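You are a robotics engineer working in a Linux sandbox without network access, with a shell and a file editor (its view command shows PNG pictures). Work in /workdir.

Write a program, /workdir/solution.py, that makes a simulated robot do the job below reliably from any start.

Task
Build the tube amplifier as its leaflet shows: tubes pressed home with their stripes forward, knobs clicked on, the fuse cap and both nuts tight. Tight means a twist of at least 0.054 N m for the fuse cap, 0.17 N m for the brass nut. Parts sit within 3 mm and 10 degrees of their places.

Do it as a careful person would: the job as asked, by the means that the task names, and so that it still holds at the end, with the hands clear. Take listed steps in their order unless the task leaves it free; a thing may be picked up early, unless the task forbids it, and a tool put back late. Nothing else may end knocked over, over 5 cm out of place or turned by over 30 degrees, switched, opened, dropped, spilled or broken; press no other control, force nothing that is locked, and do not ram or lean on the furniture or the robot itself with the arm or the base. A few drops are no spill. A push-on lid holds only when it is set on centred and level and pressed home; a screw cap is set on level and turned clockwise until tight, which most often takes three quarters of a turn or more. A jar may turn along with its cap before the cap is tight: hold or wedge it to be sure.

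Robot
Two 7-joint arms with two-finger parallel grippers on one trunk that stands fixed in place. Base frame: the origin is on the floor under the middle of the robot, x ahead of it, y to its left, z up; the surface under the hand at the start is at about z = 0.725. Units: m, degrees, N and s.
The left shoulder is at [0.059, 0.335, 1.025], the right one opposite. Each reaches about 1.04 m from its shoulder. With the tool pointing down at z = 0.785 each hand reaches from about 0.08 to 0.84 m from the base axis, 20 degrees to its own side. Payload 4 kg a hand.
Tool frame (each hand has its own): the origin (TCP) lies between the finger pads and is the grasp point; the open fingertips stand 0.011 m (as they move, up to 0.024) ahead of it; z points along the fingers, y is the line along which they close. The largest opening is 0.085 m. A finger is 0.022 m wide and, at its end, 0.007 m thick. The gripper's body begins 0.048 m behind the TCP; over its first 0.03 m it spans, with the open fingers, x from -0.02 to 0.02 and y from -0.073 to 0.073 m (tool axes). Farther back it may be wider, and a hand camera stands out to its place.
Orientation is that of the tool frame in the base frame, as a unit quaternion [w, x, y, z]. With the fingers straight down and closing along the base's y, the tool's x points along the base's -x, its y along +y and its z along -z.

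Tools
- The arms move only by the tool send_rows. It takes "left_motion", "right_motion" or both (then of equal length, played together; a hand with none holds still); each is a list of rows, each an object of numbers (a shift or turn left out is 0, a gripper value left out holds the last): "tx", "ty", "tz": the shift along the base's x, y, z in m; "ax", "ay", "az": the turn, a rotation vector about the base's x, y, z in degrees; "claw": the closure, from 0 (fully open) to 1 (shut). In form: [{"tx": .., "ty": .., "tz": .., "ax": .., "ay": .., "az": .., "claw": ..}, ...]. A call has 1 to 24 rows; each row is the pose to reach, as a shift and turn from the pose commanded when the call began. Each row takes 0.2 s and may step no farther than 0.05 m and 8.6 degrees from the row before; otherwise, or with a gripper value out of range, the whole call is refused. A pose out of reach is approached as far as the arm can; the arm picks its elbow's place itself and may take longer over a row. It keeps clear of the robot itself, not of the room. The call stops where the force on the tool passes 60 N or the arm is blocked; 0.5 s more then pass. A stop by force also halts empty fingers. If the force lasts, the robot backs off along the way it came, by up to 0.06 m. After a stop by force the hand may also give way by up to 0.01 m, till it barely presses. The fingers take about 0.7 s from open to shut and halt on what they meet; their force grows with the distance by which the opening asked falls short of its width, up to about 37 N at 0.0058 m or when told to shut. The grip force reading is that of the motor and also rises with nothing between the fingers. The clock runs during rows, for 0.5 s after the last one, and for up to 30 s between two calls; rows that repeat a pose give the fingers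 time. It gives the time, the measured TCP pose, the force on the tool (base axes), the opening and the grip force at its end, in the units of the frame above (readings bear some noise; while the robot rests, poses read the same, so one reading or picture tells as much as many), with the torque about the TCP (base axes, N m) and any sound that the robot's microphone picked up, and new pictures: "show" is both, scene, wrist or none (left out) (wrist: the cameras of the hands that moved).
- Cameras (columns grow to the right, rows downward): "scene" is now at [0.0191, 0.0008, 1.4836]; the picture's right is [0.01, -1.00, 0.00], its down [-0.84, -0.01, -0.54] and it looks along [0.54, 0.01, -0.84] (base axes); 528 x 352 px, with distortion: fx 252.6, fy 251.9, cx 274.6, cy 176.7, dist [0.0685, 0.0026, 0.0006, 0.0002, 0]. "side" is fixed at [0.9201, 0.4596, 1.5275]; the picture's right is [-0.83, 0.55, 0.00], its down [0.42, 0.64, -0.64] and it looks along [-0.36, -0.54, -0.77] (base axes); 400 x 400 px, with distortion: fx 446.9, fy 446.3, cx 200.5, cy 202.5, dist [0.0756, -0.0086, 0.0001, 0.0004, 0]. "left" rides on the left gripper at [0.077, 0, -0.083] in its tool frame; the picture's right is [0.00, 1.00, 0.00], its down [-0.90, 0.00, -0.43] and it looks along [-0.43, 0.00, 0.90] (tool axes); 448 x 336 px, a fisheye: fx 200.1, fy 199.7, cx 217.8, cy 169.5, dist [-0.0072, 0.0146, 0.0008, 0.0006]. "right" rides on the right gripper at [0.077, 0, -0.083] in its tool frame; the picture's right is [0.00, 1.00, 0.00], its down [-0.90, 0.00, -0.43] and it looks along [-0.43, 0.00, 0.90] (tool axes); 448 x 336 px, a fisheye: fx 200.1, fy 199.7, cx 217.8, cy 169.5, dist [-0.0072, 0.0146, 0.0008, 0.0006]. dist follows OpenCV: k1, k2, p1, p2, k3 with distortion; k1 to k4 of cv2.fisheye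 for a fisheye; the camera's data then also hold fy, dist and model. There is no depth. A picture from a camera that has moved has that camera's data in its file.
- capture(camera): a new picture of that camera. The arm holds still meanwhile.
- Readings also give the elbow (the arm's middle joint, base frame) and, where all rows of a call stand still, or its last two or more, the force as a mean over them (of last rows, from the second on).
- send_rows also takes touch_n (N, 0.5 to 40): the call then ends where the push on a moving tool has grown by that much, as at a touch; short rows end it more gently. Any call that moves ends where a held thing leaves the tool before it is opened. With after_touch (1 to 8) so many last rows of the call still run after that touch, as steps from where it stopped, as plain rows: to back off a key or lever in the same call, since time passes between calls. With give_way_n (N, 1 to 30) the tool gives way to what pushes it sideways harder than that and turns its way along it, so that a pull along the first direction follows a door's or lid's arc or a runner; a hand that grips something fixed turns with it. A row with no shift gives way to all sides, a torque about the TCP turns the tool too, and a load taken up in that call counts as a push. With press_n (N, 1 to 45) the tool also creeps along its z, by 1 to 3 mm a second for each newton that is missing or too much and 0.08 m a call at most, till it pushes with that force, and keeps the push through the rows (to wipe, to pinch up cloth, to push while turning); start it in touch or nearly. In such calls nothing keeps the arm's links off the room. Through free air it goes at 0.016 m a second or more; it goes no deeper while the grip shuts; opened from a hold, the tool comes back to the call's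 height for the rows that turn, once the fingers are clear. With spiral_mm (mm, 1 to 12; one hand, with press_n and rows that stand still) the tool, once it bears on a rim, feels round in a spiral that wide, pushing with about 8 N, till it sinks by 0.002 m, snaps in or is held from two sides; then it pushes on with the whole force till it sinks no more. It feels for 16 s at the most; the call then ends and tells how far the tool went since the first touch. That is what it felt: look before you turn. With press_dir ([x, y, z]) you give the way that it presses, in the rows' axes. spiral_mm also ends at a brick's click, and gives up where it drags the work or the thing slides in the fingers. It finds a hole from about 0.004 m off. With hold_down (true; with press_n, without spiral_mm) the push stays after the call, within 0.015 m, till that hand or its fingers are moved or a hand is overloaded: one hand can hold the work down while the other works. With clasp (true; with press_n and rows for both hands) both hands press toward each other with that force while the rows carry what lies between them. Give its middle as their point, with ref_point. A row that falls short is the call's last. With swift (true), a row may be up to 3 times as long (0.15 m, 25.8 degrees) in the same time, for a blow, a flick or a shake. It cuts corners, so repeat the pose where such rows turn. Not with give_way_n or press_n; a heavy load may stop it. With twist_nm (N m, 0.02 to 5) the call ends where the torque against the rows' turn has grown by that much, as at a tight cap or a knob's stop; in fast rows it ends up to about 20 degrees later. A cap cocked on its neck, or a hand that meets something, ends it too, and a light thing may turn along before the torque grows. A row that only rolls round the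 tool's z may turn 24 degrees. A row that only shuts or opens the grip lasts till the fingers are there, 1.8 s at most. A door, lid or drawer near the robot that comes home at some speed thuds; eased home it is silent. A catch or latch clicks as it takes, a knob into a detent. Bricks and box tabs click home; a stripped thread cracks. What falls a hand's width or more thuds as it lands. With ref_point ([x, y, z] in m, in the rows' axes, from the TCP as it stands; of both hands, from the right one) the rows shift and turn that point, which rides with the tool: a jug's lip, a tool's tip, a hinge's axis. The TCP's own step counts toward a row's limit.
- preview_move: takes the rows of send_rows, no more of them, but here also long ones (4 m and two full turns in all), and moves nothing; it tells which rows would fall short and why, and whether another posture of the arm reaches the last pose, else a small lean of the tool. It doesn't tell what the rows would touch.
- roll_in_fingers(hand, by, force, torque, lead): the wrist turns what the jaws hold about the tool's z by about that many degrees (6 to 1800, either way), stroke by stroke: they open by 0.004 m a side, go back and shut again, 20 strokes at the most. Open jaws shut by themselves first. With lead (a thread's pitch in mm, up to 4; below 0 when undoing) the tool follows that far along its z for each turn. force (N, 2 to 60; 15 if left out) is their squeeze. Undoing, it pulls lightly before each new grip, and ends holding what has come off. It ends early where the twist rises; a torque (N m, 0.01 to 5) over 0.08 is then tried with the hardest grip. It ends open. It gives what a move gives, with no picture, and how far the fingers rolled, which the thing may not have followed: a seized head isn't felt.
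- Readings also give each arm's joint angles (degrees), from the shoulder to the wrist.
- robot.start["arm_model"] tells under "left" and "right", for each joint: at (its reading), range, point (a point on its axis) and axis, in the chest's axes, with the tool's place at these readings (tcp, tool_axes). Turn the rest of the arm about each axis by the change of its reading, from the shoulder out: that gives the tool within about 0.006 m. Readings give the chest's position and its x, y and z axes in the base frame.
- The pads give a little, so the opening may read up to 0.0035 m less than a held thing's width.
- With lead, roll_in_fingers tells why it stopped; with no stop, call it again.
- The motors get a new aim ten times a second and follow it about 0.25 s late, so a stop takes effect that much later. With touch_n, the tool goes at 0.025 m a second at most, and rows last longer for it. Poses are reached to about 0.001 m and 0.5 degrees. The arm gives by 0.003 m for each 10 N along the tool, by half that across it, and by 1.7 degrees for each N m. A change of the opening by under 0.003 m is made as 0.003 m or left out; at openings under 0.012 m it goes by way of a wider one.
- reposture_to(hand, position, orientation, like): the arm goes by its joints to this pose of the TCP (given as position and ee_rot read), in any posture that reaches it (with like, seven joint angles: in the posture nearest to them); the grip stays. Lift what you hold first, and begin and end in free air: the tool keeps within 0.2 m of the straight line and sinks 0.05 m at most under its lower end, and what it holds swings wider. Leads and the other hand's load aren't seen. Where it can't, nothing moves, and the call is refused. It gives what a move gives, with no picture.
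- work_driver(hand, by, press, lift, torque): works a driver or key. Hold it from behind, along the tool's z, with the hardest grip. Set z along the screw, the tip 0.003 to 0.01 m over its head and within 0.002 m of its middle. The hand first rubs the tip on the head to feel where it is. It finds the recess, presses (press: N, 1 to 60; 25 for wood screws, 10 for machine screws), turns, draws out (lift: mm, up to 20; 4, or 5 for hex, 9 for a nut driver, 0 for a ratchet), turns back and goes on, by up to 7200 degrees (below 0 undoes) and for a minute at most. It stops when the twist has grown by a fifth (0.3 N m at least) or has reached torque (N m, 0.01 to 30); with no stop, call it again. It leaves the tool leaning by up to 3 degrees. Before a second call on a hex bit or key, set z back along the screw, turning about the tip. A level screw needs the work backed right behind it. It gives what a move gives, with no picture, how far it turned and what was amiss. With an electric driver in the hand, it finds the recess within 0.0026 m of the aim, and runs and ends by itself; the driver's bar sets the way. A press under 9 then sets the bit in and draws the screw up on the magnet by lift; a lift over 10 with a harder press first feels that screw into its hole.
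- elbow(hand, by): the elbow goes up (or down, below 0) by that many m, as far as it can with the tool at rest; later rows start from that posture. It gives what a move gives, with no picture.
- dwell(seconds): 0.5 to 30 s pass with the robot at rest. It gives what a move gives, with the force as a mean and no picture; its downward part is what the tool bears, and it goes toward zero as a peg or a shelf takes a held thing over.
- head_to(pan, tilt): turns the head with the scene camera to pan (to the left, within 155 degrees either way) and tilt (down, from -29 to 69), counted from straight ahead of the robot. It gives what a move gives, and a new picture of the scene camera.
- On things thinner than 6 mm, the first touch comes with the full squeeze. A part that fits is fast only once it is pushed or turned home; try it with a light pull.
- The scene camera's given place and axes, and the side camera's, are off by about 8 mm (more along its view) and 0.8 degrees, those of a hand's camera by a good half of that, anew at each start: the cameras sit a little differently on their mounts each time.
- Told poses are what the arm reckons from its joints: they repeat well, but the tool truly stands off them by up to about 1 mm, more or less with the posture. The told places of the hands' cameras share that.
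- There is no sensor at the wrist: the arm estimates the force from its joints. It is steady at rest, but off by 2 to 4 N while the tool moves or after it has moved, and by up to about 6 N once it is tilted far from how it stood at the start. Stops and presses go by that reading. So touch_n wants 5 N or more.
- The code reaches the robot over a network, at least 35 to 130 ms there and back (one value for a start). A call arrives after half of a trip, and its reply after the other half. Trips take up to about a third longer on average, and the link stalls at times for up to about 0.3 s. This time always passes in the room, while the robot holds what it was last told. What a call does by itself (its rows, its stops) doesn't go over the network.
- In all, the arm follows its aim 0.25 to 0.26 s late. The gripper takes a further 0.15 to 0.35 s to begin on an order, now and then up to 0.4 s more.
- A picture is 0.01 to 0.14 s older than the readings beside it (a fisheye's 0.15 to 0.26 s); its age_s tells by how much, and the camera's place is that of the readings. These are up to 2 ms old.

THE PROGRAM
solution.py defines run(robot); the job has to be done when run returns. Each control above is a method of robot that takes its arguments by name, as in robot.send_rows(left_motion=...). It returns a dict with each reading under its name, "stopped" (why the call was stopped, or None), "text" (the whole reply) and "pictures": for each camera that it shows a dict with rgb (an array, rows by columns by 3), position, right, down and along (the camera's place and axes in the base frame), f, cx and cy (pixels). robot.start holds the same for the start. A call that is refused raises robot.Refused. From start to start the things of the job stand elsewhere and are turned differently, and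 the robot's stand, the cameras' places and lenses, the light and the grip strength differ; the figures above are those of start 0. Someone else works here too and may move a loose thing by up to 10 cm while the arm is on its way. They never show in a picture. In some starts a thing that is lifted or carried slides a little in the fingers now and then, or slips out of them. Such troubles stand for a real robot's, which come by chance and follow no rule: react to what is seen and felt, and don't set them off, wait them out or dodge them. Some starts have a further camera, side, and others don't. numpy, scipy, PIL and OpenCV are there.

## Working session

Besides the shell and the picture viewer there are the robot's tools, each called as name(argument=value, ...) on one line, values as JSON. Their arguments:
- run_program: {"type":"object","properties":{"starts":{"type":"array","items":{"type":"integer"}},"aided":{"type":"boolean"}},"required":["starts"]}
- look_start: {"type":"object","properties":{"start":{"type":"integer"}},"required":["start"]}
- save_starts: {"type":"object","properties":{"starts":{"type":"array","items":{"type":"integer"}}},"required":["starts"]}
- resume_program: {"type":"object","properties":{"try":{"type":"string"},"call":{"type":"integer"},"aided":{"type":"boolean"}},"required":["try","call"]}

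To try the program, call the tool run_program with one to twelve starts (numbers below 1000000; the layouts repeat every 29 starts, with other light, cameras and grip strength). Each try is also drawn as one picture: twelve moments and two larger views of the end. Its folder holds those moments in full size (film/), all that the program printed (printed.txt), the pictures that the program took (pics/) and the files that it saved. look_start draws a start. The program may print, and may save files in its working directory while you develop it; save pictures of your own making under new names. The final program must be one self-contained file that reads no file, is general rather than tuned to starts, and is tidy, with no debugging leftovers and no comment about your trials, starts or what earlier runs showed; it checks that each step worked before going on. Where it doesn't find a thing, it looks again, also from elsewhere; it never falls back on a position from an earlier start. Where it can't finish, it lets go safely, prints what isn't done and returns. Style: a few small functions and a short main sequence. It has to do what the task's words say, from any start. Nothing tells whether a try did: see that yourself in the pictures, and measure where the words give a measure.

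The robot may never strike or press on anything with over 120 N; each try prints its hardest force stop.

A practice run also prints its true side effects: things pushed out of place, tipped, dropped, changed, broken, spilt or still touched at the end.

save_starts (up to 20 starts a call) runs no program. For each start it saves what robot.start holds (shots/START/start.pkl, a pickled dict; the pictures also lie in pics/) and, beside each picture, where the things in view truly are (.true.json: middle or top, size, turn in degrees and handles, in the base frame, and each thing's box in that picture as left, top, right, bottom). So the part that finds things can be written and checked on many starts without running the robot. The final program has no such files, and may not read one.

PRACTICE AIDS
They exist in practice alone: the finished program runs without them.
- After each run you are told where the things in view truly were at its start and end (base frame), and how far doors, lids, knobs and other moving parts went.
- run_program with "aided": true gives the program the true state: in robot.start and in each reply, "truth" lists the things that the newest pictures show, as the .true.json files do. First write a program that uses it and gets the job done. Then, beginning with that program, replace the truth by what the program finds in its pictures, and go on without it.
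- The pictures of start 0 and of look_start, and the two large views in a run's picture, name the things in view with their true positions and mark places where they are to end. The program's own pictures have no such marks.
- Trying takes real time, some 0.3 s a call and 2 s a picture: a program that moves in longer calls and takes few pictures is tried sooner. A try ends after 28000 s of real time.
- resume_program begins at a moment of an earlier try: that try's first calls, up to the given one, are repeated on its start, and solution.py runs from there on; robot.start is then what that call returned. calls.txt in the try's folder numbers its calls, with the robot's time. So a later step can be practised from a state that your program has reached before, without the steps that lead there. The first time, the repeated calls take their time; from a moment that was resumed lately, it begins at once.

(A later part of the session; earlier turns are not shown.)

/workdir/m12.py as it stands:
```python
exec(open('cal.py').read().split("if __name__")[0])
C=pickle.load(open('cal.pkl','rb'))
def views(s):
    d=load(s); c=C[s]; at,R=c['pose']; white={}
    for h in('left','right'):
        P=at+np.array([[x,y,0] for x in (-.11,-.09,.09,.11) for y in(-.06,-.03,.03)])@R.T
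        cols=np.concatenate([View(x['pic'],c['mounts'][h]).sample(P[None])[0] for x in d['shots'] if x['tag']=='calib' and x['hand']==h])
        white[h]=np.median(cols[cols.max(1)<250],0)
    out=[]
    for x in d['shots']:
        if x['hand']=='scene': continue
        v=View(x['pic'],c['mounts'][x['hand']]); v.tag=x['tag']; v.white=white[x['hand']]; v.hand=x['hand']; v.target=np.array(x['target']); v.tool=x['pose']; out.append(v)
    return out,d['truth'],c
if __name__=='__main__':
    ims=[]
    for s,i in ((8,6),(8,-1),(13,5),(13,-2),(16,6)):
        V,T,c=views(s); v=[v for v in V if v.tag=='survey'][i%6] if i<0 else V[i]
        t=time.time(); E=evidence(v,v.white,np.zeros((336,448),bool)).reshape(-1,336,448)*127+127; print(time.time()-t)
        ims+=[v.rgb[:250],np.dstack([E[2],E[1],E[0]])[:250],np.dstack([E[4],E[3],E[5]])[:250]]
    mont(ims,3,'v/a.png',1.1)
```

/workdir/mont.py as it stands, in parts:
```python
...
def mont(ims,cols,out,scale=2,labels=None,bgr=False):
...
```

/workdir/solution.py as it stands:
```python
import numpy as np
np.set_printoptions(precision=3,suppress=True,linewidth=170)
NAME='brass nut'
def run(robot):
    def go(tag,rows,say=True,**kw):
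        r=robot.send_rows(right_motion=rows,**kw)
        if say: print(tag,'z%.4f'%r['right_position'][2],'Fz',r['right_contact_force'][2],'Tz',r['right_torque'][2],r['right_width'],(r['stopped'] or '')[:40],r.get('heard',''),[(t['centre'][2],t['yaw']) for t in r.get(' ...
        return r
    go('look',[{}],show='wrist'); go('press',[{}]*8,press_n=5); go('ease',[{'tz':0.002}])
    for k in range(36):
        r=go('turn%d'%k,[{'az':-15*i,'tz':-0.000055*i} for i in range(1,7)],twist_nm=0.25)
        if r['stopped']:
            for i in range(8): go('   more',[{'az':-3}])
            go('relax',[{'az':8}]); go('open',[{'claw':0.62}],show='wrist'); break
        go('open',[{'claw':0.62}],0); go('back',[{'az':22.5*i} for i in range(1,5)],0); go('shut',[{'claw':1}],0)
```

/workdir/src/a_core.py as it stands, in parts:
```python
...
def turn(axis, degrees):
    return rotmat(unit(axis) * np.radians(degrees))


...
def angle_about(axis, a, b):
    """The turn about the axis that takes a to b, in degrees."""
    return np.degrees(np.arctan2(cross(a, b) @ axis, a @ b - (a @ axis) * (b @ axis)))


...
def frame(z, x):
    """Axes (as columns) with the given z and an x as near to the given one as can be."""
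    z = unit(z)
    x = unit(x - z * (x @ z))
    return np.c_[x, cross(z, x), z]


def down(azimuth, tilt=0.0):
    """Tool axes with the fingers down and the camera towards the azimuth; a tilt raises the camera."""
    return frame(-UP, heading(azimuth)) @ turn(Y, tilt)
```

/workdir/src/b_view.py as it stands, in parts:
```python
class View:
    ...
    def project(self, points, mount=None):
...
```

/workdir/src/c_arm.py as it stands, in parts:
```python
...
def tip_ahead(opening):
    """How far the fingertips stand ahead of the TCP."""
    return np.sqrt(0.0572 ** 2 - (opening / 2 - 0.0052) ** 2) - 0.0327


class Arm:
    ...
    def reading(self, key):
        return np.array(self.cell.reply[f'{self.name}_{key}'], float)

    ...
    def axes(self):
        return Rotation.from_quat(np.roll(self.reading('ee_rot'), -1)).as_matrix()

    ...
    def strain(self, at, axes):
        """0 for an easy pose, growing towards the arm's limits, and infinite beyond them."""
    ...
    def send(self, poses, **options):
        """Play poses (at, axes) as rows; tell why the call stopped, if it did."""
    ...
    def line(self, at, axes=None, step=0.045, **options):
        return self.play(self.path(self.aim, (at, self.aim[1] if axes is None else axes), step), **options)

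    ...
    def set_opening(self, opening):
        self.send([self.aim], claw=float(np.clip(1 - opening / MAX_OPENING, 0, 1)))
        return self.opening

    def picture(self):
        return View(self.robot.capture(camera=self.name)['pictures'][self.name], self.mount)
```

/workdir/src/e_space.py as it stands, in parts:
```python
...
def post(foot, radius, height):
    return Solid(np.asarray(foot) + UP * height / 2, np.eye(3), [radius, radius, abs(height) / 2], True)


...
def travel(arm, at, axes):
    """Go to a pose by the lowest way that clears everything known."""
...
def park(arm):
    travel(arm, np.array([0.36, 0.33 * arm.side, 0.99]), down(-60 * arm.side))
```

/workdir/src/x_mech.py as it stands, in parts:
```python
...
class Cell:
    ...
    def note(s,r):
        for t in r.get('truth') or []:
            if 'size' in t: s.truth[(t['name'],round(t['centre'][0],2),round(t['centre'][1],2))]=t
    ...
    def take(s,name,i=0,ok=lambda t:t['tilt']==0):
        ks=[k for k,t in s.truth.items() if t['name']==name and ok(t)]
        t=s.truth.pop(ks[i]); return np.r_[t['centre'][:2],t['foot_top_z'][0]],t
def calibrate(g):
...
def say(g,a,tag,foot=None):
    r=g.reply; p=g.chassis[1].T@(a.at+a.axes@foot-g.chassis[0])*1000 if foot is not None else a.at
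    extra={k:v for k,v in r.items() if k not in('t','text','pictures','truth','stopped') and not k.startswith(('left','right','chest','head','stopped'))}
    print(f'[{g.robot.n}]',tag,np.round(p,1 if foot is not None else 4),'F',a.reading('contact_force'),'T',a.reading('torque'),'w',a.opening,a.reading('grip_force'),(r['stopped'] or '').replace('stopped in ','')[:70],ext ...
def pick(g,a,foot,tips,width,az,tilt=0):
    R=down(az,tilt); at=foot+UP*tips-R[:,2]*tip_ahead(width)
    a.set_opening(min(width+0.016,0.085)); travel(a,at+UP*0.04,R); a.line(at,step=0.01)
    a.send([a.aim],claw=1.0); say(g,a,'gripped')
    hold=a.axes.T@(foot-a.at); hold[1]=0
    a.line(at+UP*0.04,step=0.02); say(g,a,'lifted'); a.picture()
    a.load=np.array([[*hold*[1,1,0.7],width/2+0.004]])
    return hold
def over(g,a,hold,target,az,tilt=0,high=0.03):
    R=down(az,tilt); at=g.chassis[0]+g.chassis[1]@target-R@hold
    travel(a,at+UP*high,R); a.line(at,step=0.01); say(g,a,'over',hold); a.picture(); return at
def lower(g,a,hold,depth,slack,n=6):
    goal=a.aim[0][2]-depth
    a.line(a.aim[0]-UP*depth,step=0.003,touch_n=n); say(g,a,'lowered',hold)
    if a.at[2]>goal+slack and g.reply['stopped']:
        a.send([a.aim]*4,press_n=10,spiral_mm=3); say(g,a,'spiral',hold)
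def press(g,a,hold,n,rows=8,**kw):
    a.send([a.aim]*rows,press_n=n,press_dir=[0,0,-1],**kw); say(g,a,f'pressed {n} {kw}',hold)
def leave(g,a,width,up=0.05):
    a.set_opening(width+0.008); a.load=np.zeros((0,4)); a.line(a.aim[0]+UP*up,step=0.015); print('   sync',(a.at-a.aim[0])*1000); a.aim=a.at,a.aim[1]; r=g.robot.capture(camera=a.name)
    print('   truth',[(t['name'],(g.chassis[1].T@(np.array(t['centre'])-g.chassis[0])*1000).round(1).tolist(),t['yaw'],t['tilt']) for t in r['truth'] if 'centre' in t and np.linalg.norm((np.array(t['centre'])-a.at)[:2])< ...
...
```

```bash
cd /workdir; cat > m16.py <<'E'
exec(open('m13.py').read().split("if __name__=='__main__':\n  F")[0])
ims=[]
for s in (8,16,20,4):
    V,T,c=views(s)
    for t in T:
        if 'tube' in t['name'] and t['tilt']:
            p=np.array(t['centre']); v=sorted(V,key=lambda v:np.linalg.norm(v.target-p))[0]; u=v.project(p)
            ims.append(np.clip(cv2.getRectSubPix(v.rgb,(120,120),tuple(map(float,u)))*230/v.white.max(),0,255))
mont(ims[:12],6,'v/a.png',2)
E
python m16.py
```

```text
(no output)
```

View /workdir/v/a.png

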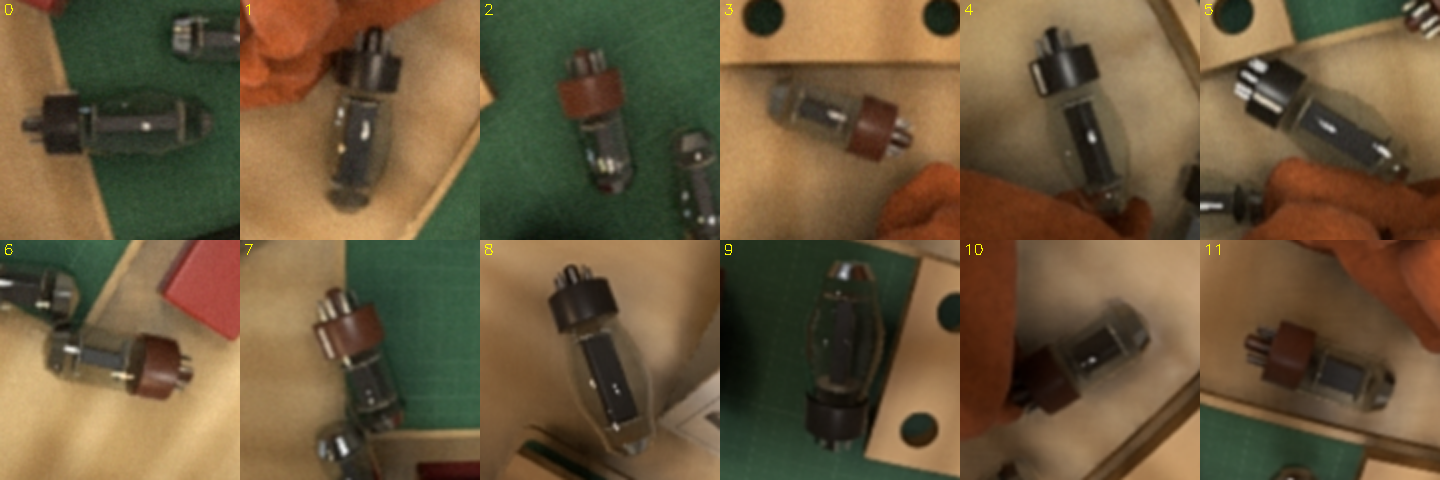

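```bash
cd /workdir; python - <<'E'
s=open('src/x_mech.py').read().split('def run(robot)')[0]
open('src/y_helpers.py','w').write(s)
E
cat > src/x_e2.py <<'E'
def where(g,a,name):
    r=g.robot.capture(camera=a.name)
    print('   truth',[(t['name'],t['centre'],t['yaw'],t['tilt']) for t in r['truth'] if name in t['name'] and np.linalg.norm((np.array(t['centre'])-a.at)[:2])<0.12])
def ease(a):
    a.aim=a.at,a.aim[1]; a.send([(a.at+UP*0.0,a.aim[1])])
def run(robot):
    g=Cell(robot); L,R=g.left,g.right
    park(L); park(R); g.note(g.robot.head_to(pan=0,tilt=50)); calibrate(g)
    for name,W,H,heights in (('large tube',0.038,0.098,(.090,.082,.074,.066,.058)),('small tube',0.032,0.077,(.070,.062,.054,.046))):
        foot,t=g.take(name); Rr=down(-90)
        L.set_opening(0.055); travel(L,foot+UP*(H+0.03),Rr)
        for h in heights:
            L.line(foot+UP*(h+tip_ahead(0.03)),step=0.01); L.send([L.aim],claw=0.75); say(g,L,f'{name} tips {h}'); L.set_opening(0.052)
        L.line(foot+UP*(H+0.03))
        h=pick(g,L,foot,H-0.034,W,-90); L.line(L.aim[0]+UP*0.03)
        spot=np.array([0.38,0.2,0.725])
        for tilt in (0,5,9):
            Rr=down(-90,tilt); travel(L,spot+UP*0.02-Rr@h,Rr); L.line(spot-UP*0.003-Rr@h,step=0.003,touch_n=6); say(g,L,f'down {tilt}'); print((L.at+L.axes@h))
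            L.line(L.at+UP*0.001); L.set_opening(0.06); g.robot.dwell(seconds=2); where(g,L,'tube')
            L.line(spot-down(-90)@h,down(-90)); L.send([L.aim],claw=1.0); say(g,L,'regrip'); L.line(L.aim[0]+UP*0.03); where(g,L,'tube')
        i=2 if 'small' in name else 3
        az=-90+(20 if 'small' in name else 0)
        over(g,L,h,SOCKETS[i]+UP*0.006,az); where(g,L,'tube'); lower(g,L,h,0.022,0.014)
        if 'small' in name:
            for az in (-75,-80,-85,-90):
                L.send([(L.aim[0],down(az))]*4,press_n=8); say(g,L,f'az {az}',h)
        for n in (8,14,20,26,32): press(g,L,h,n,5)
        where(g,L,'tube')
        L.line(L.at+UP*0.001); say(g,L,'eased',h); L.line(L.at+UP*0.006,step=0.002); say(g,L,'pull',h); L.line(L.at+UP*0.004,step=0.002); say(g,L,'pull',h)
        press(g,L,h,25,10); L.line(L.at+UP*0.001)
        leave(g,L,W); g.fitted.append(post(SOCKETS[i],0.019,H-0.013))
    foot,t=g.take('large tube'); h=pick(g,L,foot,0.064,0.038,-90); L.line(L.aim[0]+UP*0.03)
    spot=np.array([0.36,0.15,0.725]); travel(L,spot+UP*0.12-down(-90)@h,down(-90)); L.set_opening(0.08); say(g,L,'dropped'); g.robot.dwell(seconds=2); where(g,L,'tube')
    print(g.reply['t'])
E
cat src/[a-e]_*.py src/y_helpers.py src/x_e2.py > solution.py
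```

```text
(no output)
```

run_program(starts=[13], aided=true)

```text
start 13: the program ran to its end; ended at 275 s after 207 calls; force stops 0; side effects: none; picture: runs/017_start13/film.png
truly, at the start (base frame, m): amplifier chassis middle [0.563, 0.002, 0.778], turned -90.0 degrees; transformer cover middle [0.488, 0.244, 0.755], turned -118.0 degrees; guard plate middle [0.703, 0.002, 0.749], turned -90.0 degrees; spacer middle [0.516, -0.231, 0.752], turned -157.0 degrees; spacer middle [0.456, -0.255, 0.742], turned -174.0 degrees; large tube middle [0.713, 0.245, 0.787], turned -90.0 degrees; large tube middle [0.713, 0.181, 0.787], turned -90.0 degrees; small tube middle [0.622, 0.183, 0.776], turned 13.0 degrees; small tube middle [0.528, 0.336, 0.741], turned -62.0 degrees; brass nut middle [0.564, -0.172, 0.741], turned -22.0 degrees; brass nut middle [0.603, -0.281, 0.731], turned -103.0 degrees; amplifier knob middle [0.518, -0.166, 0.743], turned -33.0 degrees; amplifier knob middle [0.456, -0.195, 0.738], turned 19.0 degrees; amplifier knob middle [0.515, -0.279, 0.738], turned -64.0 degrees; fuse cap middle [0.665, -0.252, 0.745], turned -52.0 degrees; folded orange t-shirt middle [0.593, -0.441, 0.756], turned -89.0 degrees
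truly, at the end (base frame, m): amplifier chassis middle [0.564, 0.002, 0.778], turned -90.0 degrees; transformer cover middle [0.489, 0.244, 0.755], turned -118.0 degrees; fuse middle [0.714, -0.238, 0.751], turned -90.0 degrees; guard plate middle [0.703, 0.002, 0.749], turned -90.0 degrees; spacer middle [0.517, -0.231, 0.752], turned -157.0 degrees; spacer middle [0.456, -0.255, 0.742], turned -174.0 degrees; large tube middle [0.363, 0.266, 0.744], turned -154.0 degrees; large tube middle [0.402, 0.131, 0.744], turned -115.0 degrees; small tube middle [0.438, 0.222, 0.741], turned 165.0 degrees; small tube middle [0.528, 0.336, 0.741], turned -62.0 degrees; brass nut middle [0.565, -0.172, 0.741], turned -22.0 degrees; brass nut middle [0.603, -0.281, 0.731], turned -103.0 degrees; amplifier knob middle [0.519, -0.166, 0.743], turned -33.0 degrees; amplifier knob middle [0.456, -0.195, 0.738], turned 18.0 degrees; amplifier knob middle [0.515, -0.279, 0.738], turned -66.0 degrees; fuse cap middle [0.666, -0.252, 0.745], turned -52.0 degrees
.7912] F [-0.7 -0.1 -0.2] T [ 0.09 -0.04  0.05] w 0.0288 23.8  
   truth [('large tube', [0.365, 0.265, 0.744], -167.0, 90), ('small tube', [0.38, 0.203, 0.794], 12.0, 6)]
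[165] down 9 [0.3801 0.2111 0.791 ] F [1.3 0.3 3.3] T [0.04 0.29 0.01] w 0.0288 23.4 row 8 (left hand): the force on the tool changed by as much as was ask 
[0.38   0.2005 0.7254]
   truth [('large tube', [0.363, 0.266, 0.744], -154.0, 86), ('small tube', [0.438, 0.222, 0.741], 165.0, 92)]
[171] regrip [0.3807 0.1995 0.7909] F [-0.1  0.8  0.6] T [-0.1   0.11  0.14] w 0.0 17.9  
   truth [('large tube', [0.363, 0.266, 0.744], -154.0, 86), ('small tube', [0.438, 0.222, 0.741], 165.0, 92)]
[175] over [21.9  0.  19.9] F [-0.7  1.   2.3] T [-0.21  0.04  0.1 ] w 0.0 18.0  
   truth []
[178] lowered [21.9 -0.6 -2.7] F [0.7 0.1 2.4] T [-0.08  0.24  0.14] w 0.0 18.2  
[179] az -75 [22.4 -0.5 -9.2] F [ 0.1 -1.1  2. ] T [0.19 0.19 0.17] w 0.0 17.9  
[180] az -80 [ 22.2  -0.2 -17.2] F [-1.2 -0.1  1.8] T [0.07 0.   0.14] w 0.0 18.3  
[181] az -85 [ 22.7  -0.2 -24.5] F [-0.5  0.2  1.9] T [0.04 0.13 0.14] w 0.0 17.9  
[182] az -90 [ 22.3  -0.3 -30. ] F [-1.1  2.1  5.2] T [-0.2   0.22  0.06] w 0.0 14.0  
[183] pressed 8 {} [ 22.3  -0.5 -30. ] F [-1.8  2.5  7.4] T [-0.17  0.24  0.08] w 0.0 14.4  
[184] pressed 14 {} [ 22.3  -0.3 -30. ] F [-3.7  4.2 13.4] T [-0.13  0.3   0.08] w 0.0 14.4  
[185] pressed 20 {} [ 22.3  -0.3 -30. ] F [-6.3  6.  21.3] T [-0.06  0.37  0.07] w 0.0 14.2  
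[186] pressed 26 {} [ 22.4  -0.2 -30. ] F [-8.3  7.6 27.3] T [-0.02  0.43  0.06] w 0.0 14.4  
[187] pressed 32 {} [ 22.4  -0.2 -30. ] F [-10.3   9.1  33.2] T [0.02 0.48 0.07] w 0.0 13.6  
   truth []
[189] eased [ 22.5  -0.1 -30. ] F [-9.8  8.5 31.5] T [0.04 0.48 0.09] w 0.0 14.1  
[190] pull [ 22.5  -0.1 -30. ] F [-7.5  6.7 24.3] T [-0.04  0.37  0.08] w 0.0 14.3  
[191] pull [ 22.5  -0.1 -30. ] F [-7.8  7.2 25.7] T [-0.05  0.4   0.06] w 0.0 13.9  
[192] pressed 25 {} [ 22.6  -0.  -30. ] F [-7.3  6.8 24.1] T [-0.05  0.38  0.08] w 0.0 14.0  
   sync [  0.    0.4 -14.4]
   truth []
[200] gripped [0.713  0.1794 0.8254] F [0.2 0.2 1.2] T [-0.06  0.14  0.15] w 0.0381 23.8  
[201] lifted [0.7129 0.1809 0.8641] F [-0.1 -0.7  0.5] T [0.04 0.06 0.08] w 0.0381 24.3  
[205] dropped [0.3602 0.1484 0.9323] F [ 0.7 -0.5 -0.7] T [0.11 0.27 0.07] w 0.0803 0.1  {'heard': 'thud'}
   truth [('large tube', [0.363, 0.266, 0.744], -154.0, 86), ('large tube', [0.402, 0.131, 0.744], -115.0, 90), ('small tube', [0.438, 0.222, 0.741], 165.0, 92)]
272.3
```

```bash
cd /workdir; grep -v "^  elbow" runs/017_start13/printed.txt | cut -c1-170 | awk 'NR<=24 || (NR>=40 && NR<=62)'
```

```text
chassis [0.558  0.0017 0.7724] [  0.3207  -0.1383 -90.3375] 489 553 [ 0.     -0.0019  0.006  -0.002  -0.0071 -0.0015] [0.0012 0.0035 0.0004 0.0015 0.0013 0.0043]
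[51] large tube tips 0.09 [0.7134 0.2447 0.8516] F [-0.3  0.5  1.9] T [0.   0.16 0.19] w 0.0257 11.7  
[54] large tube tips 0.082 [0.7135 0.2447 0.844 ] F [0.3 1.4 0.7] T [-0.16  0.18  0.09] w 0.0291 23.7  
[57] large tube tips 0.074 [0.7132 0.2455 0.8352] F [-0.1 -0.3  1.9] T [0.1  0.05 0.06] w 0.0335 24.2  
[60] large tube tips 0.066 [0.7127 0.2455 0.8277] F [-0.5  0.1  1.3] T [ 0.01  0.03 -0.12] w 0.0369 23.5  
[63] large tube tips 0.058 [0.7131 0.2453 0.8194] F [-0.7 -0.2  2.7] T [0.02 0.   0.02] w 0.0381 24.2  
[69] gripped [0.7131 0.245  0.8247] F [ 1.2 -0.2  0.8] T [0.   0.24 0.04] w 0.0381 24.2  
[70] lifted [0.7133 0.245  0.8646] F [ 0.8 -0.5 -0.3] T [0.04 0.33 0.06] w 0.0381 23.5  
[74] down 0 [0.3806 0.1997 0.812 ] F [0.2 0.4 2.4] T [-0.1   0.18  0.19] w 0.0381 23.5 row 8 (left hand): the force on the tool changed by as much as was ask 
[0.3805 0.1999 0.7253]
   truth [('large tube', [0.381, 0.2, 0.774], -90.0, 0)]
[80] regrip [0.3795 0.2009 0.8118] F [ 1.  -0.8  1.5] T [0.02 0.25 0.17] w 0.0381 24.2  
   truth [('large tube', [0.38, 0.2, 0.804], -90.0, 1)]
[84] down 5 [0.3796 0.2084 0.8118] F [0.9 0.  1.9] T [0.   0.35 0.19] w 0.0381 24.0 row 8 (left hand): the force on the tool changed by as much as was ask 
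[0.3797 0.2006 0.7255]
   truth [('large tube', [0.363, 0.26, 0.744], -149.0, 86)]
[90] regrip [0.3803 0.1996 0.8112] F [0.6 0.6 1. ] T [-0.12  0.27  0.05] w 0.0 19.4  
   truth [('large tube', [0.363, 0.26, 0.744], -149.0, 86)]
[94] down 9 [0.3803 0.2132 0.8074] F [-0.9  0.2  2.1] T [0.06 0.07 0.09] w 0.0 19.5  
[0.38   0.1996 0.7218]
   truth [('large tube', [0.363, 0.26, 0.744], -149.0, 86)]
[100] regrip [0.3799 0.1998 0.8115] F [-0.1 -0.2 -0.5] T [0.09 0.16 0.12] w 0.0 18.9  
   truth [('large tube', [0.363, 0.26, 0.744], -149.0, 86)]
[104] over [64.4  0.3 19.3] F [ 0.5 -0.6  2.7] T [0.1  0.2  0.11] w 0.0 18.6  
[128] small tube tips 0.062 [0.6221 0.183  0.8245] F [0.4 0.1 1.9] T [-0.07  0.18  0.17] w 0.0288 23.5  
[131] small tube tips 0.054 [0.6222 0.1829 0.8154] F [-1.4  0.1  1.5] T [-0.04 -0.02  0.09] w 0.0288 23.8  
[134] small tube tips 0.046 [0.6216 0.1825 0.8083] F [-0.2 -1.   1.7] T [0.09 0.13 0.05] w 0.0288 23.4  
[140] gripped [0.6217 0.1828 0.8044] F [0.  0.4 1.8] T [0.   0.23 0.13] w 0.0288 23.9  
[141] lifted [0.6214 0.1829 0.845 ] F [-0.4 -0.8 -1. ] T [0.13 0.1  0.17] w 0.0288 23.3  
[145] down 0 [0.3799 0.1999 0.7915] F [-0.5 -0.5  1.3] T [0.12 0.23 0.14] w 0.0288 23.8 row 8 (left hand): the force on the tool changed by as much as was ask 
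[0.3797 0.2001 0.7251]
   truth [('large tube', [0.364, 0.264, 0.744], -166.0, 90), ('small tube', [0.38, 0.2, 0.763], 13.0, 0)]
[151] regrip [0.3799 0.1998 0.7916] F [-0.5 -0.1  1.4] T [0.04 0.16 0.21] w 0.0288 23.4  
   truth [('large tube', [0.364, 0.264, 0.744], -166.0, 90), ('small tube', [0.38, 0.2, 0.794], 13.0, 0)]
[155] down 5 [0.38   0.2047 0.7914] F [-0.1 -0.2  2. ] T [0.09 0.16 0.15] w 0.0288 24.2 row 8 (left hand): the force on the tool changed by as much as was ask 
[0.3799 0.1992 0.7252]
   truth [('large tube', [0.365, 0.265, 0.744], -167.0, 90), ('small tube', [0.381, 0.203, 0.764], 12.0, 6)]
[161] regrip [0.3801 0.2003 0.7912] F [-0.7 -0.1 -0.2] T [ 0.09 -0.04  0.05] w 0.0288 23.8  
   truth [('large tube', [0.365, 0.265, 0.744], -167.0, 90), ('small tube', [0.38, 0.203, 0.794], 12.0, 6)]
[165] down 9 [0.3801 0.2111 0.791 ] F [1.3 0.3 3.3] T [0.04 0.29 0.01] w 0.0288 23.4 row 8 (left hand): the force on the tool changed by as much as was ask 
[0.38   0.2005 0.7254]
   truth [('large tube', [0.363, 0.266, 0.744], -154.0, 86), ('small tube', [0.438, 0.222, 0.741], 165.0, 92)]
[171] regrip [0.3807 0.1995 0.7909] F [-0.1  0.8  0.6] T [-0.1   0.11  0.14] w 0.0 17.9  
   truth [('large tube', [0.363, 0.266, 0.744], -154.0, 86), ('small tube', [0.438, 0.222, 0.741], 165.0, 92)]
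[175] over [21.9  0.  19.9] F [-0.7  1.   2.3] T [-0.21  0.04  0.1 ] w 0.0 18.0  
   truth []
[178] lowered [21.9 -0.6 -2.7] F [0.7 0.1 2.4] T [-0.08  0.24  0.14] w 0.0 18.2  
```

```bash
cd /workdir
cat > src/x_e2.py <<'E'
def where(g,a,name):
    r=g.robot.capture(camera=a.name)
    print('   truth',[(t['name'],t['centre'],t['yaw'],t['tilt']) for t in r['truth'] if name in t['name'] and np.linalg.norm((np.array(t['centre'])-a.at)[:2])<0.04])
def ease(a):
    at=a.at; a.line(at+UP*0.00068*max(a.reading('contact_force')[2]-2,0)); a.aim=a.at,a.aim[1]
def run(robot):
    g=Cell(robot); L,R=g.left,g.right
    park(L); park(R); g.note(g.robot.head_to(pan=0,tilt=50)); g.chassis=(np.array([0.558,0.002,0.7708]),turn(UP,-90))
    # meeting
    T=turn(X,45); c=np.array([0.40,0,0.84]); z=T[:,2]
    gl=frame(-T[:,1],-z); travel(L,c-gl[:,2]*0.023,gl); L.set_opening(0.031); say(g,L,'giver'); print(L.reading('joint angles'),L.strain(*L.aim))
    for az in (0,90):
        gr=frame(-z,X)@turn(UP,az); R.set_opening(0.045); travel(R,c+z*0.12,gr); R.line(c+z*0.042,step=0.01); say(g,R,'taker'); print((R.at-R.aim[0])*1000,R.reading('joint angles'),g.reply['text'][:200]); L.picture(); R.line(c+z*0.12)
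    park(R); park(L)
    for name,W,H,tips,i,az0,az1,err in (('small tube',0.029,0.077,.050,2,0,-103,25),('large tube',0.038,0.098,.060,3,-90,-90,12),('large tube',0.038,0.098,.060,0,-90,-90,6)):
        foot,t=g.take(name); h=pick(g,L,foot,tips,W,az0); L.line(L.aim[0]+UP*0.03)
        over(g,L,h,SOCKETS[i]+UP*0.006,az1+err); where(g,L,'tube')
        L.line(L.aim[0]-UP*0.022,step=0.003,touch_n=6); say(g,L,'lowered',h)
        for e in range(err,-1,-6):
            L.send([(L.aim[0],down(az1+e))]*4,press_n=8); say(g,L,f'err {e}',h)
        for n in (14,20,26): press(g,L,h,n,5)
        where(g,L,'tube'); ease(L); say(g,L,'eased',h)
        for k in range(3): L.line(L.aim[0]+UP*0.002); say(g,L,'pull',h)
        press(g,L,h,25,10); ease(L)
        leave(g,L,W-0.003); g.fitted.append(post(SOCKETS[i],0.019,H-0.013))
    park(L)
    foot,t=g.take('fuse cap'); h=pick(g,R,foot,0.006,0.020,0); over(g,R,h,FUSE_HOLDER+UP*0.006,90); lower(g,R,h,0.02,0.014); press(g,R,h,5); ease(R)
    for k in range(2):
        g.reply=g.robot.roll_in_fingers(hand='right',by=100 if k==0 else 1000,force=15,torque=0.12,lead=1.3); say(g,R,'rolled %.0f'%angle_about(UP,X,R.axes[:,0]),h); print(g.reply['text'][:330])
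    R.aim=R.at,R.axes; leave(g,R,0.02)
    for i in (1,0):
        foot,t=g.take('spacer'); h=pick(g,R,foot,0.02,0.015,90); over(g,R,h,STUDS[i]+UP*0.006,90); lower(g,R,h,0.06,0.01); leave(g,R,0.015)
    foot,t=g.take('guard plate'); h=pick(g,R,foot,-0.003,0.056,90); R.line(R.aim[0]+[-0.03,0,0.05]); R.load=np.array([[x,0,0.015,0.03] for x in (-.1,0,.1)])
    over(g,R,h,np.array([0,0,0.105]),90.7); where(g,R,'plate'); R.line(R.aim[0]-UP*0.075,step=0.004,touch_n=6); say(g,R,'lowered',h); R.picture()
    if R.at[2]+(R.axes@h)[2]>0.7708+0.04: R.send([R.aim]*4,press_n=10,spiral_mm=3); say(g,R,'spiral',h); print(g.reply['text'][:300])
    press(g,R,h,8); where(g,R,'plate'); ease(R); leave(g,R,0.056,0.08)
    foot,t=g.take('brass nut'); h=pick(g,R,foot,0.002,0.022,0); over(g,R,h,STUDS[1]+UP*0.006,135); lower(g,R,h,0.02,0.02); press(g,R,h,5); ease(R)
    for k in range(3):
        g.reply=g.robot.roll_in_fingers(hand='right',by=1000,force=15,torque=0.26,lead=1); say(g,R,'rolled %.0f'%angle_about(UP,X,R.axes[:,0]),h); print(g.reply['text'][:330])
    R.aim=R.at,R.axes; leave(g,R,0.022); park(R)
    print(g.reply['t'])
E
cat src/[a-e]_*.py src/y_helpers.py src/x_e2.py > solution.py
```

```text
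(no output)
```

run_program(starts=[13], aided=true)

```text
start 13: the program ran to its end; ended at 295 s after 188 calls; force stops 0; side effects: none; picture: runs/018_start13/film.png
truly, at the start (base frame, m): amplifier chassis middle [0.563, 0.002, 0.778], turned -90.0 degrees; transformer cover middle [0.488, 0.244, 0.755], turned -118.0 degrees; guard plate middle [0.703, 0.002, 0.749], turned -90.0 degrees; spacer middle [0.516, -0.231, 0.752], turned -157.0 degrees; spacer middle [0.456, -0.255, 0.742], turned -174.0 degrees; large tube middle [0.713, 0.245, 0.787], turned -90.0 degrees; large tube middle [0.713, 0.181, 0.787], turned -90.0 degrees; small tube middle [0.622, 0.183, 0.776], turned 13.0 degrees; small tube middle [0.528, 0.336, 0.741], turned -62.0 degrees; brass nut middle [0.564, -0.172, 0.741], turned -22.0 degrees; brass nut middle [0.603, -0.281, 0.731], turned -103.0 degrees; amplifier knob middle [0.518, -0.166, 0.743], turned -33.0 degrees; amplifier knob middle [0.456, -0.195, 0.738], turned 19.0 degrees; amplifier knob middle [0.515, -0.279, 0.738], turned -64.0 degrees; fuse cap middle [0.665, -0.252, 0.745], turned -52.0 degrees; folded orange t-shirt middle [0.593, -0.441, 0.756], turned -89.0 degrees
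truly, at the end (base frame, m): amplifier chassis middle [0.564, 0.002, 0.778], turned -90.0 degrees; transformer cover middle [0.488, 0.244, 0.755], turned -118.0 degrees; fuse middle [0.714, -0.238, 0.751], turned -90.0 degrees; guard plate middle [0.557, 0.002, 0.816], turned -89.0 degrees; spacer middle [0.559, -0.115, 0.788], turned -157.0 degrees; spacer middle [0.558, 0.119, 0.788], turned 179.0 degrees; large tube middle [0.559, -0.062, 0.821], turned -90.0 degrees; large tube middle [0.559, 0.066, 0.821], turned -90.0 degrees; small tube middle [0.559, -0.02, 0.811], turned -88.0 degrees; small tube middle [0.528, 0.336, 0.741], turned -62.0 degrees; brass nut middle [0.565, -0.172, 0.741], turned -22.0 degrees; brass nut middle [0.603, -0.281, 0.731], turned -103.0 degrees; amplifier knob middle [0.519, -0.166, 0.743], turned -33.0 degrees; amplifier knob middle [0.456, -0.195, 0.738], turned 18.0 degrees; amplifier knob middle [0.515, -0.279, 0.738], turned -66.0 degrees; fuse cap middle [0.625, -0.085, 0.781], turned -119.0 degrees
 [ 1.1 -1.3 -1.6] T [ 0.23  0.12 -0.02] w 0.0561 24.1  
   truth [('guard plate', [0.559, 0.001, 0.878], -89.0, 0)]
[162] lowered [ 0.4  0.6 34. ] F [-0.8 -1.1  3.3] T [-0.12  0.27 -0.16] w 0.0561 23.7  
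[164] pressed 8 {} [ 0.3  0.7 34. ] F [-1.8 -1.7  6.6] T [-0.15  0.29 -0.17] w 0.0561 23.6  
   truth [('guard plate', [0.559, 0.001, 0.807], -90.0, 0)]
   sync [-0.4 -0.2 -3.2]
   truth [('amplifier chassis', [0.0, 6.0, 7.2], -90.0, 0), ('guard plate', [1.0, 1.0, 36.2], -90.0, 0)]
[173] gripped [ 0.5663 -0.1684  0.7707] F [-0.7  0.4 16.4] T [0.38 0.62 0.01] w 0.0 19.7  
[174] lifted [ 0.5643 -0.1716  0.8007] F [ 0.6 -0.1 -1.7] T [ 0.16  0.01 -0.12] w 0.0 19.4  
[177] over [116.6   0.4  56. ] F [2.5 0.5 0.9] T [-0.09  0.32  0.11] w 0.0 19.7  
[179] lowered [116.7   0.5  38.4] F [ 0.  -0.5  2.8] T [-0.06 -0.04 -0.03] w 0.0 14.1  
[180] pressed 5 {} [116.7   0.5  38.4] F [-1.1 -1.2  5.2] T [-0.09  0.03 -0.02] w 0.0 14.1  
[182] rolled 135 [116.6   0.5  38.4] F [ 0.6 -0.3 -0.5] T [-0.03 -0.03 -0.02] w 0.0 19.3 the jaws are shut, and hold nothing {'fingers rolled': 0.0, 'strokes': 0}
t: 285.2
left_position: [0.3597, 0.3291, 0.9889]
left_ee_rot: [0.001, 0.864, -0.503, -0.001]
left_contact_force: [-0.8, 0.4, 0.6]
left_mean force: [-0.65, 0.22, 0.72]
left_torque: [-0.03, -0.07, 0.09]
left_width: 0.0428
left_grip_force: 0.1
left_joint angles: [-7.6, 3.4, -7.9, 114.5, 0.5, 62.4, 59.9]
left_elbow: [0.083, 0.3388, 
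[183] rolled 135 [116.6   0.5  38.4] F [ 0.6 -0.4 -0.5] T [-0.02 -0.02 -0.02] w 0.0 19.7 the jaws are shut, and hold nothing {'fingers rolled': 0.0, 'strokes': 0}
t: 287.2
left_position: [0.3597, 0.3291, 0.9889]
left_ee_rot: [0.001, 0.864, -0.503, -0.001]
left_contact_force: [-0.8, 0.2, 0.7]
left_mean force: [-0.63, 0.23, 0.75]
left_torque: [-0.01, -0.07, 0.1]
left_width: 0.0428
left_grip_force: 0.2
left_joint angles: [-7.6, 3.4, -7.9, 114.5, 0.5, 62.4, 59.9]
left_elbow: [0.083, 0.3388, 1
[184] rolled 135 [116.6   0.5  38.4] F [ 0.6 -0.3 -0.6] T [-0.04 -0.03 -0.02] w 0.0 19.5 the jaws are shut, and hold nothing {'fingers rolled': 0.0, 'strokes': 0}
t: 289.3
left_position: [0.3597, 0.3291, 0.9889]
left_ee_rot: [0.001, 0.864, -0.503, -0.001]
left_contact_force: [-0.7, 0.2, 0.9]
left_mean force: [-0.65, 0.24, 0.74]
left_torque: [-0.02, -0.07, 0.09]
left_width: 0.0428
left_grip_force: 0.1
left_joint angles: [-7.6, 3.4, -7.9, 114.5, 0.5, 62.4, 59.9]
left_elbow: [0.083, 0.3388, 
   sync [-0.1 -0.2  0.3]
   truth [('spacer', [117.0, 1.0, 17.2], -157.0, 0)]
294.8
```

```bash
cd /workdir; grep -v -E "^  elbow|^left_|^t:|^right_|lifted" runs/018_start13/printed.txt | sed 's/row [0-9]* (.* hand): the force on the tool changed.*/TOUCH/' | cut -c1-190 | head -90
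```

```text
[8] giver [0.4    0.0161 0.8561] F [0.7 1.9 0.4] T [ 0.02  0.01 -0.01] w 0.0313 0.1  
[  9.4  35.6  -8.3 124.  -82.1  38.5 -30.9] 0.035798240553855186
[11] taker [ 0.3997 -0.03    0.8696] F [ 2.7  0.6 -1.9] T [0.05 0.45 0.18] w 0.0453 0.0  
[-0.3    -0.3015 -0.0985] [-16.4  41.2 -42.3 123.2 -57.6  19.8  39.4] t: 25.2
lef
[16] taker [ 0.3993 -0.0299  0.8693] F [ 1.5  2.4 -0.9] T [-0.08  0.24  0.15] w 0.0453 0.1  
[-0.7    -0.2015 -0.3985] [ -4.2  35.8 -23.8 123.9 -72.7  31.4 -37.2] t: 31.9
l
[24] gripped [0.6223 0.183  0.8126] F [-0.9 -0.9  2.6] T [-0.01  0.27  0.23] w 0.0288 23.8  
[29] over [21.9  0.3 20. ] F [ 0.6 -0.4  1.8] T [-0.02  0.24  0.14] w 0.0288 23.9  
   truth [('small tube', [0.559, -0.019, 0.83], -64.0, 0)]
[32] lowered [22.   0.2 11.2] F [-0.6  0.2  2.4] T [-0.16 -0.02  0.17] w 0.0288 23.9 TOUCH
[33] err 25 [21.7  0.2 11.2] F [-1.7  1.6  7.5] T [-0.03  0.23  0.13] w 0.0288 23.9  
[34] err 19 [22.1  0.4 11.2] F [-0.8  1.2  7.3] T [0.14 0.43 0.17] w 0.0288 23.8  
[35] err 13 [22.2  0.4 11.1] F [-1.5  1.4  7.2] T [-0.08  0.19  0.14] w 0.0288 23.9  
[36] err 7 [22.   0.2  2.2] F [-0.1 -0.8  1. ] T [0.04 0.11 0.07] w 0.0288 24.2  
[37] err 1 [22.5  0.1  2. ] F [-2.4  2.6  8.5] T [-0.12  0.12  0.11] w 0.0288 24.3  
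[38] pressed 14 {} [22.6  0.2  1.9] F [-3.6  3.2 14.2] T [-0.12  0.26  0.11] w 0.0288 23.4  
[39] pressed 20 {} [22.   0.2  0.8] F [-6.5  4.5 19.3] T [0.06 0.26 0.12] w 0.0288 23.7  {'heard': 'snap'}
[40] pressed 26 {} [22.1  0.5  0.7] F [-7.7  6.5 24.9] T [0.08 0.32 0.13] w 0.0288 23.5  
   truth [('small tube', [0.558, -0.02, 0.811], -88.0, 0)]
[42] eased [22.1  0.5  0.7] F [-1.7  1.3  3. ] T [-0.07 -0.02  0.09] w 0.0288 23.8  
[43] pull [22.1  0.5  0.7] F [-0.4  0.3 -0.8] T [-0.1  -0.05  0.08] w 0.0288 24.1  
[44] pull [22.   0.4  0.7] F [ 0.1 -0.5 -5.8] T [-0.1  -0.12  0.09] w 0.0288 23.9  
[45] pull [22.   0.4  0.8] F [  0.6  -0.9 -11.7] T [-0.12 -0.11  0.12] w 0.0288 23.6  
[46] pressed 25 {} [22.1  0.5  0.7] F [-10.1   7.6  24.1] T [0.19 0.34 0.11] w 0.0288 23.6  
   sync [ 0.   0.6 -4.3]
   truth [('small tube', [22.0, -0.0, 40.2], -88.0, 0)]
[54] gripped [0.7128 0.2448 0.8205] F [1.  0.2 0.7] T [0.05 0.21 0.23] w 0.0381 23.7  
[59] over [65.  -0.2 19.3] F [-0.4 -0.8  1.1] T [0.13 0.17 0.02] w 0.0381 23.5  
   truth [('large tube', [0.558, -0.063, 0.839], -78.0, 0)]
[62] lowered [64.8 -0.3 11.4] F [ 0.9 -0.1  3.2] T [-0.02  0.37  0.1 ] w 0.0381 23.5 TOUCH
[63] err 12 [64.1 -0.2  5.1] F [-2.9 -0.6  2.4] T [-0.05  0.18  0.18] w 0.0381 24.0  
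[64] err 6 [64.5 -0.1  2.3] F [-2.   0.5  6.5] T [0.03 0.21 0.2 ] w 0.0381 23.8  
[65] err 0 [64.7 -0.   2.3] F [-3.7  1.6  6.4] T [0.03 0.2  0.19] w 0.0381 23.8  
[66] pressed 14 {} [64.8  0.1  2. ] F [-4.4  2.1 12.7] T [0.07 0.3  0.18] w 0.0381 23.5  
[67] pressed 20 {} [64.   0.6  0.8] F [-6.4  4.5 19.6] T [0.13 0.41 0.17] w 0.0381 23.6  {'heard': 'snap'}
[68] pressed 26 {} [64.1  0.8  0.8] F [-8.8  6.3 26.3] T [0.21 0.37 0.18] w 0.0381 24.3  
   truth [('large tube', [0.558, -0.062, 0.821], -90.0, 0)]
[70] eased [64.1  0.8  0.8] F [-1.7  0.   2.6] T [0.02 0.03 0.18] w 0.0381 23.5  
[71] pull [63.7  0.8  0.8] F [-1.1  0.9 -3.3] T [ 0.04 -0.1   0.15] w 0.0381 23.9  
[72] pull [63.6  0.8  0.8] F [ 0.5 -0.8 -8.7] T [ 0.03 -0.08  0.19] w 0.0381 23.8  
[73] pull [63.6  0.8  0.8] F [  0.9  -1.8 -12.7] T [ 0.05 -0.12  0.2 ] w 0.0381 24.0  
[74] pressed 25 {} [63.9  0.9  0.7] F [-10.3   8.   24.8] T [0.31 0.45 0.2 ] w 0.0381 23.7  
   sync [-0.1 -0.5 -5.3]
   truth [('large tube', [64.0, 1.0, 50.2], -90.0, 0)]
[82] gripped [0.7129 0.181  0.8203] F [-0.2 -0.3  1.3] T [-0.02  0.19  0.26] w 0.0381 24.1  
[87] over [-63.6  -0.6  19.2] F [-0.2 -1.   1. ] T [0.15 0.12 0.18] w 0.0381 24.4  
   truth [('large tube', [0.558, 0.066, 0.839], -84.0, 0)]
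[90] lowered [-63.7   0.4   2.6] F [ 0.5 -0.2  2. ] T [0.07 0.26 0.15] w 0.0381 24.2 TOUCH
[91] err 6 [-63.6   0.5   2.5] F [-0.9  0.8  8.3] T [0.11 0.34 0.16] w 0.0381 24.0  
[92] err 0 [-63.5   0.6   2.5] F [-0.8  0.1  7.2] T [0.22 0.4  0.14] w 0.0381 23.5  
[93] pressed 14 {} [-63.5   0.3   2.4] F [-2.4  1.  13.6] T [0.27 0.5  0.14] w 0.0381 24.1  
[94] pressed 20 {} [-63.9   0.3   1.2] F [-5.3  1.5 18.8] T [0.36 0.4  0.11] w 0.0381 23.6  {'heard': 'snap'}
[95] pressed 26 {} [-64.    0.4   1.1] F [-7.1  2.8 25.1] T [0.41 0.46 0.12] w 0.0381 23.7  
   truth [('large tube', [0.559, 0.066, 0.821], -90.0, 0)]
[97] eased [-63.7   0.3   1.1] F [ 0.1 -3.4  0.9] T [0.27 0.15 0.14] w 0.0381 23.2  
[98] pull [-64.    0.3   1.1] F [ 0.6 -3.4 -3.5] T [0.29 0.07 0.11] w 0.0381 23.9  
[99] pull [-64.    0.3   1.1] F [ 1.3 -3.4 -9.1] T [0.3  0.07 0.13] w 0.0381 24.3  
[100] pull [-64.    0.3   1.2] F [  1.5  -3.4 -13.9] T [0.28 0.02 0.14] w 0.0381 23.9  
[101] pressed 25 {} [-63.7   0.5   1.1] F [-9.9  2.5 24.6] T [0.46 0.54 0.15] w 0.0381 24.2  
   sync [-0.2  0.9 -1.7]
   truth [('large tube', [-64.0, 1.0, 50.2], -90.0, 0)]
[110] gripped [ 0.6641 -0.2523  0.7652] F [ 2.1 -1.6 -1.3] T [0.33 0.23 0.19] w 0.0195 23.6  
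[114] over [75.3 57.2 32.4] F [ 3.8 -0.5  4. ] T [0.22 0.39 0.04] w 0.0195 23.9  
[116] lowered [75.5 59.5 28. ] F [ 2.8 -0.5 -1.4] T [ 0.09  0.23 -0.02] w 0.0195 23.6 TOUCH
[117] spiral [72.8 63.9 21.6] F [1.7 0.5 5. ] T [ 0.45  0.31 -0.17] w 0.0195 24.0  {'the right tool went since the first touch': [0.0034, 0.0016, -0.0031]}
[118] pressed 5 {} [74.5 63.6 21.4] F [1.8 0.6 5.1] T [ 0.16  0.44 -0.17] w 0.0195 23.6  
[120] rolled -7 [79.1 61.7 20.7] F [ 1.8  0.9 -1.8] T [-0.01  0.24 -0.09] w 0.0295 0.1  {'fingers rolled': 100.0, 'strokes': 2}
[121] rolled -7 [79.1 61.7 19.5] F [ 1.1  0.6 -2.9] T [ 0.01  0.13 -0.04] w 0.0 19.0 the jaws are shut, and hold nothing {'fingers rolled': 0.0, 'strokes': 0}
   sync [-0.4  0.2  0.7]
   truth [('fuse cap', [86.0, 68.0, 10.2], -121.0, 90)]
[128] gripped [ 0.5162 -0.2308  0.7791] F [ 1.6 -0.5  0. ] T [0.11 0.12 0.08] w 0.0161 23.5  
[132] over [116.5   0.5  56. ] F [ 1.6 -0.8 -0.9] T [ 0.13  0.13 -0.04] w 0.0161 24.1  
[134] lowered [116.9   0.9  -0.1] F [ 1.7 -1.1  4.2] T [0.12 0.36 0.19] w 0.0161 23.6  
   sync [0.3    0.1386 0.6028]
   truth [('spacer', [117.0, 1.0, 17.2], -157.0, 0)]
[141] gripped [ 0.4556 -0.2547  0.7685] F [ 1.7  0.  -0.9] T [-0.09  0.19  0.02] w 0.0149 23.7  
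[145] over [-116.9   -0.1   56.2] F [ 2.2  0.8 -0.6] T [-0.05  0.28 -0.05] w 0.0149 23.3  
[147] lowered [-116.9    0.4   -0. ] F [ 0.4 -1.3 -1.9] T [ 0.19  0.   -0.13] w 0.0149 24.2 TOUCH
   sync [-1.   0.9  0.3]
   truth [('spacer', [-117.0, 0.0, 17.2], 179.0, 0)]
[154] gripped [0.7039 0.0012 0.7637] F [1.6 0.8 0.1] T [-0.13  0.18 -0.14] w 0.0561 24.4  
[159] over [  0.3   0.7 104.4] F [ 1.1 -1.3 -1.6] T [ 0.23  0.12 -0.02] w 0.0561 24.1  
   truth [('guard plate', [0.559, 0.001, 0.878], -89.0, 0)]
[162] lowered [ 0.4  0.6 34. ] F [-0.8 -1.1  3.3] T [-0.12  0.27 -0.16] w 0.0561 23.7  
[164] pressed 8 {} [ 0.3  0.7 34. ] F [-1.8 -1.7  6.6] T [-0.15  0.29 -0.17] w 0.0561 23.6  
   truth [('guard plate', [0.559, 0.001, 0.807], -90.0, 0)]
   sync [-0.4 -0.2 -3.2]
   truth [('amplifier chassis', [0.0, 6.0, 7.2], -90.0, 0), ('guard plate', [1.0, 1.0, 36.2], -90.0, 0)]
```

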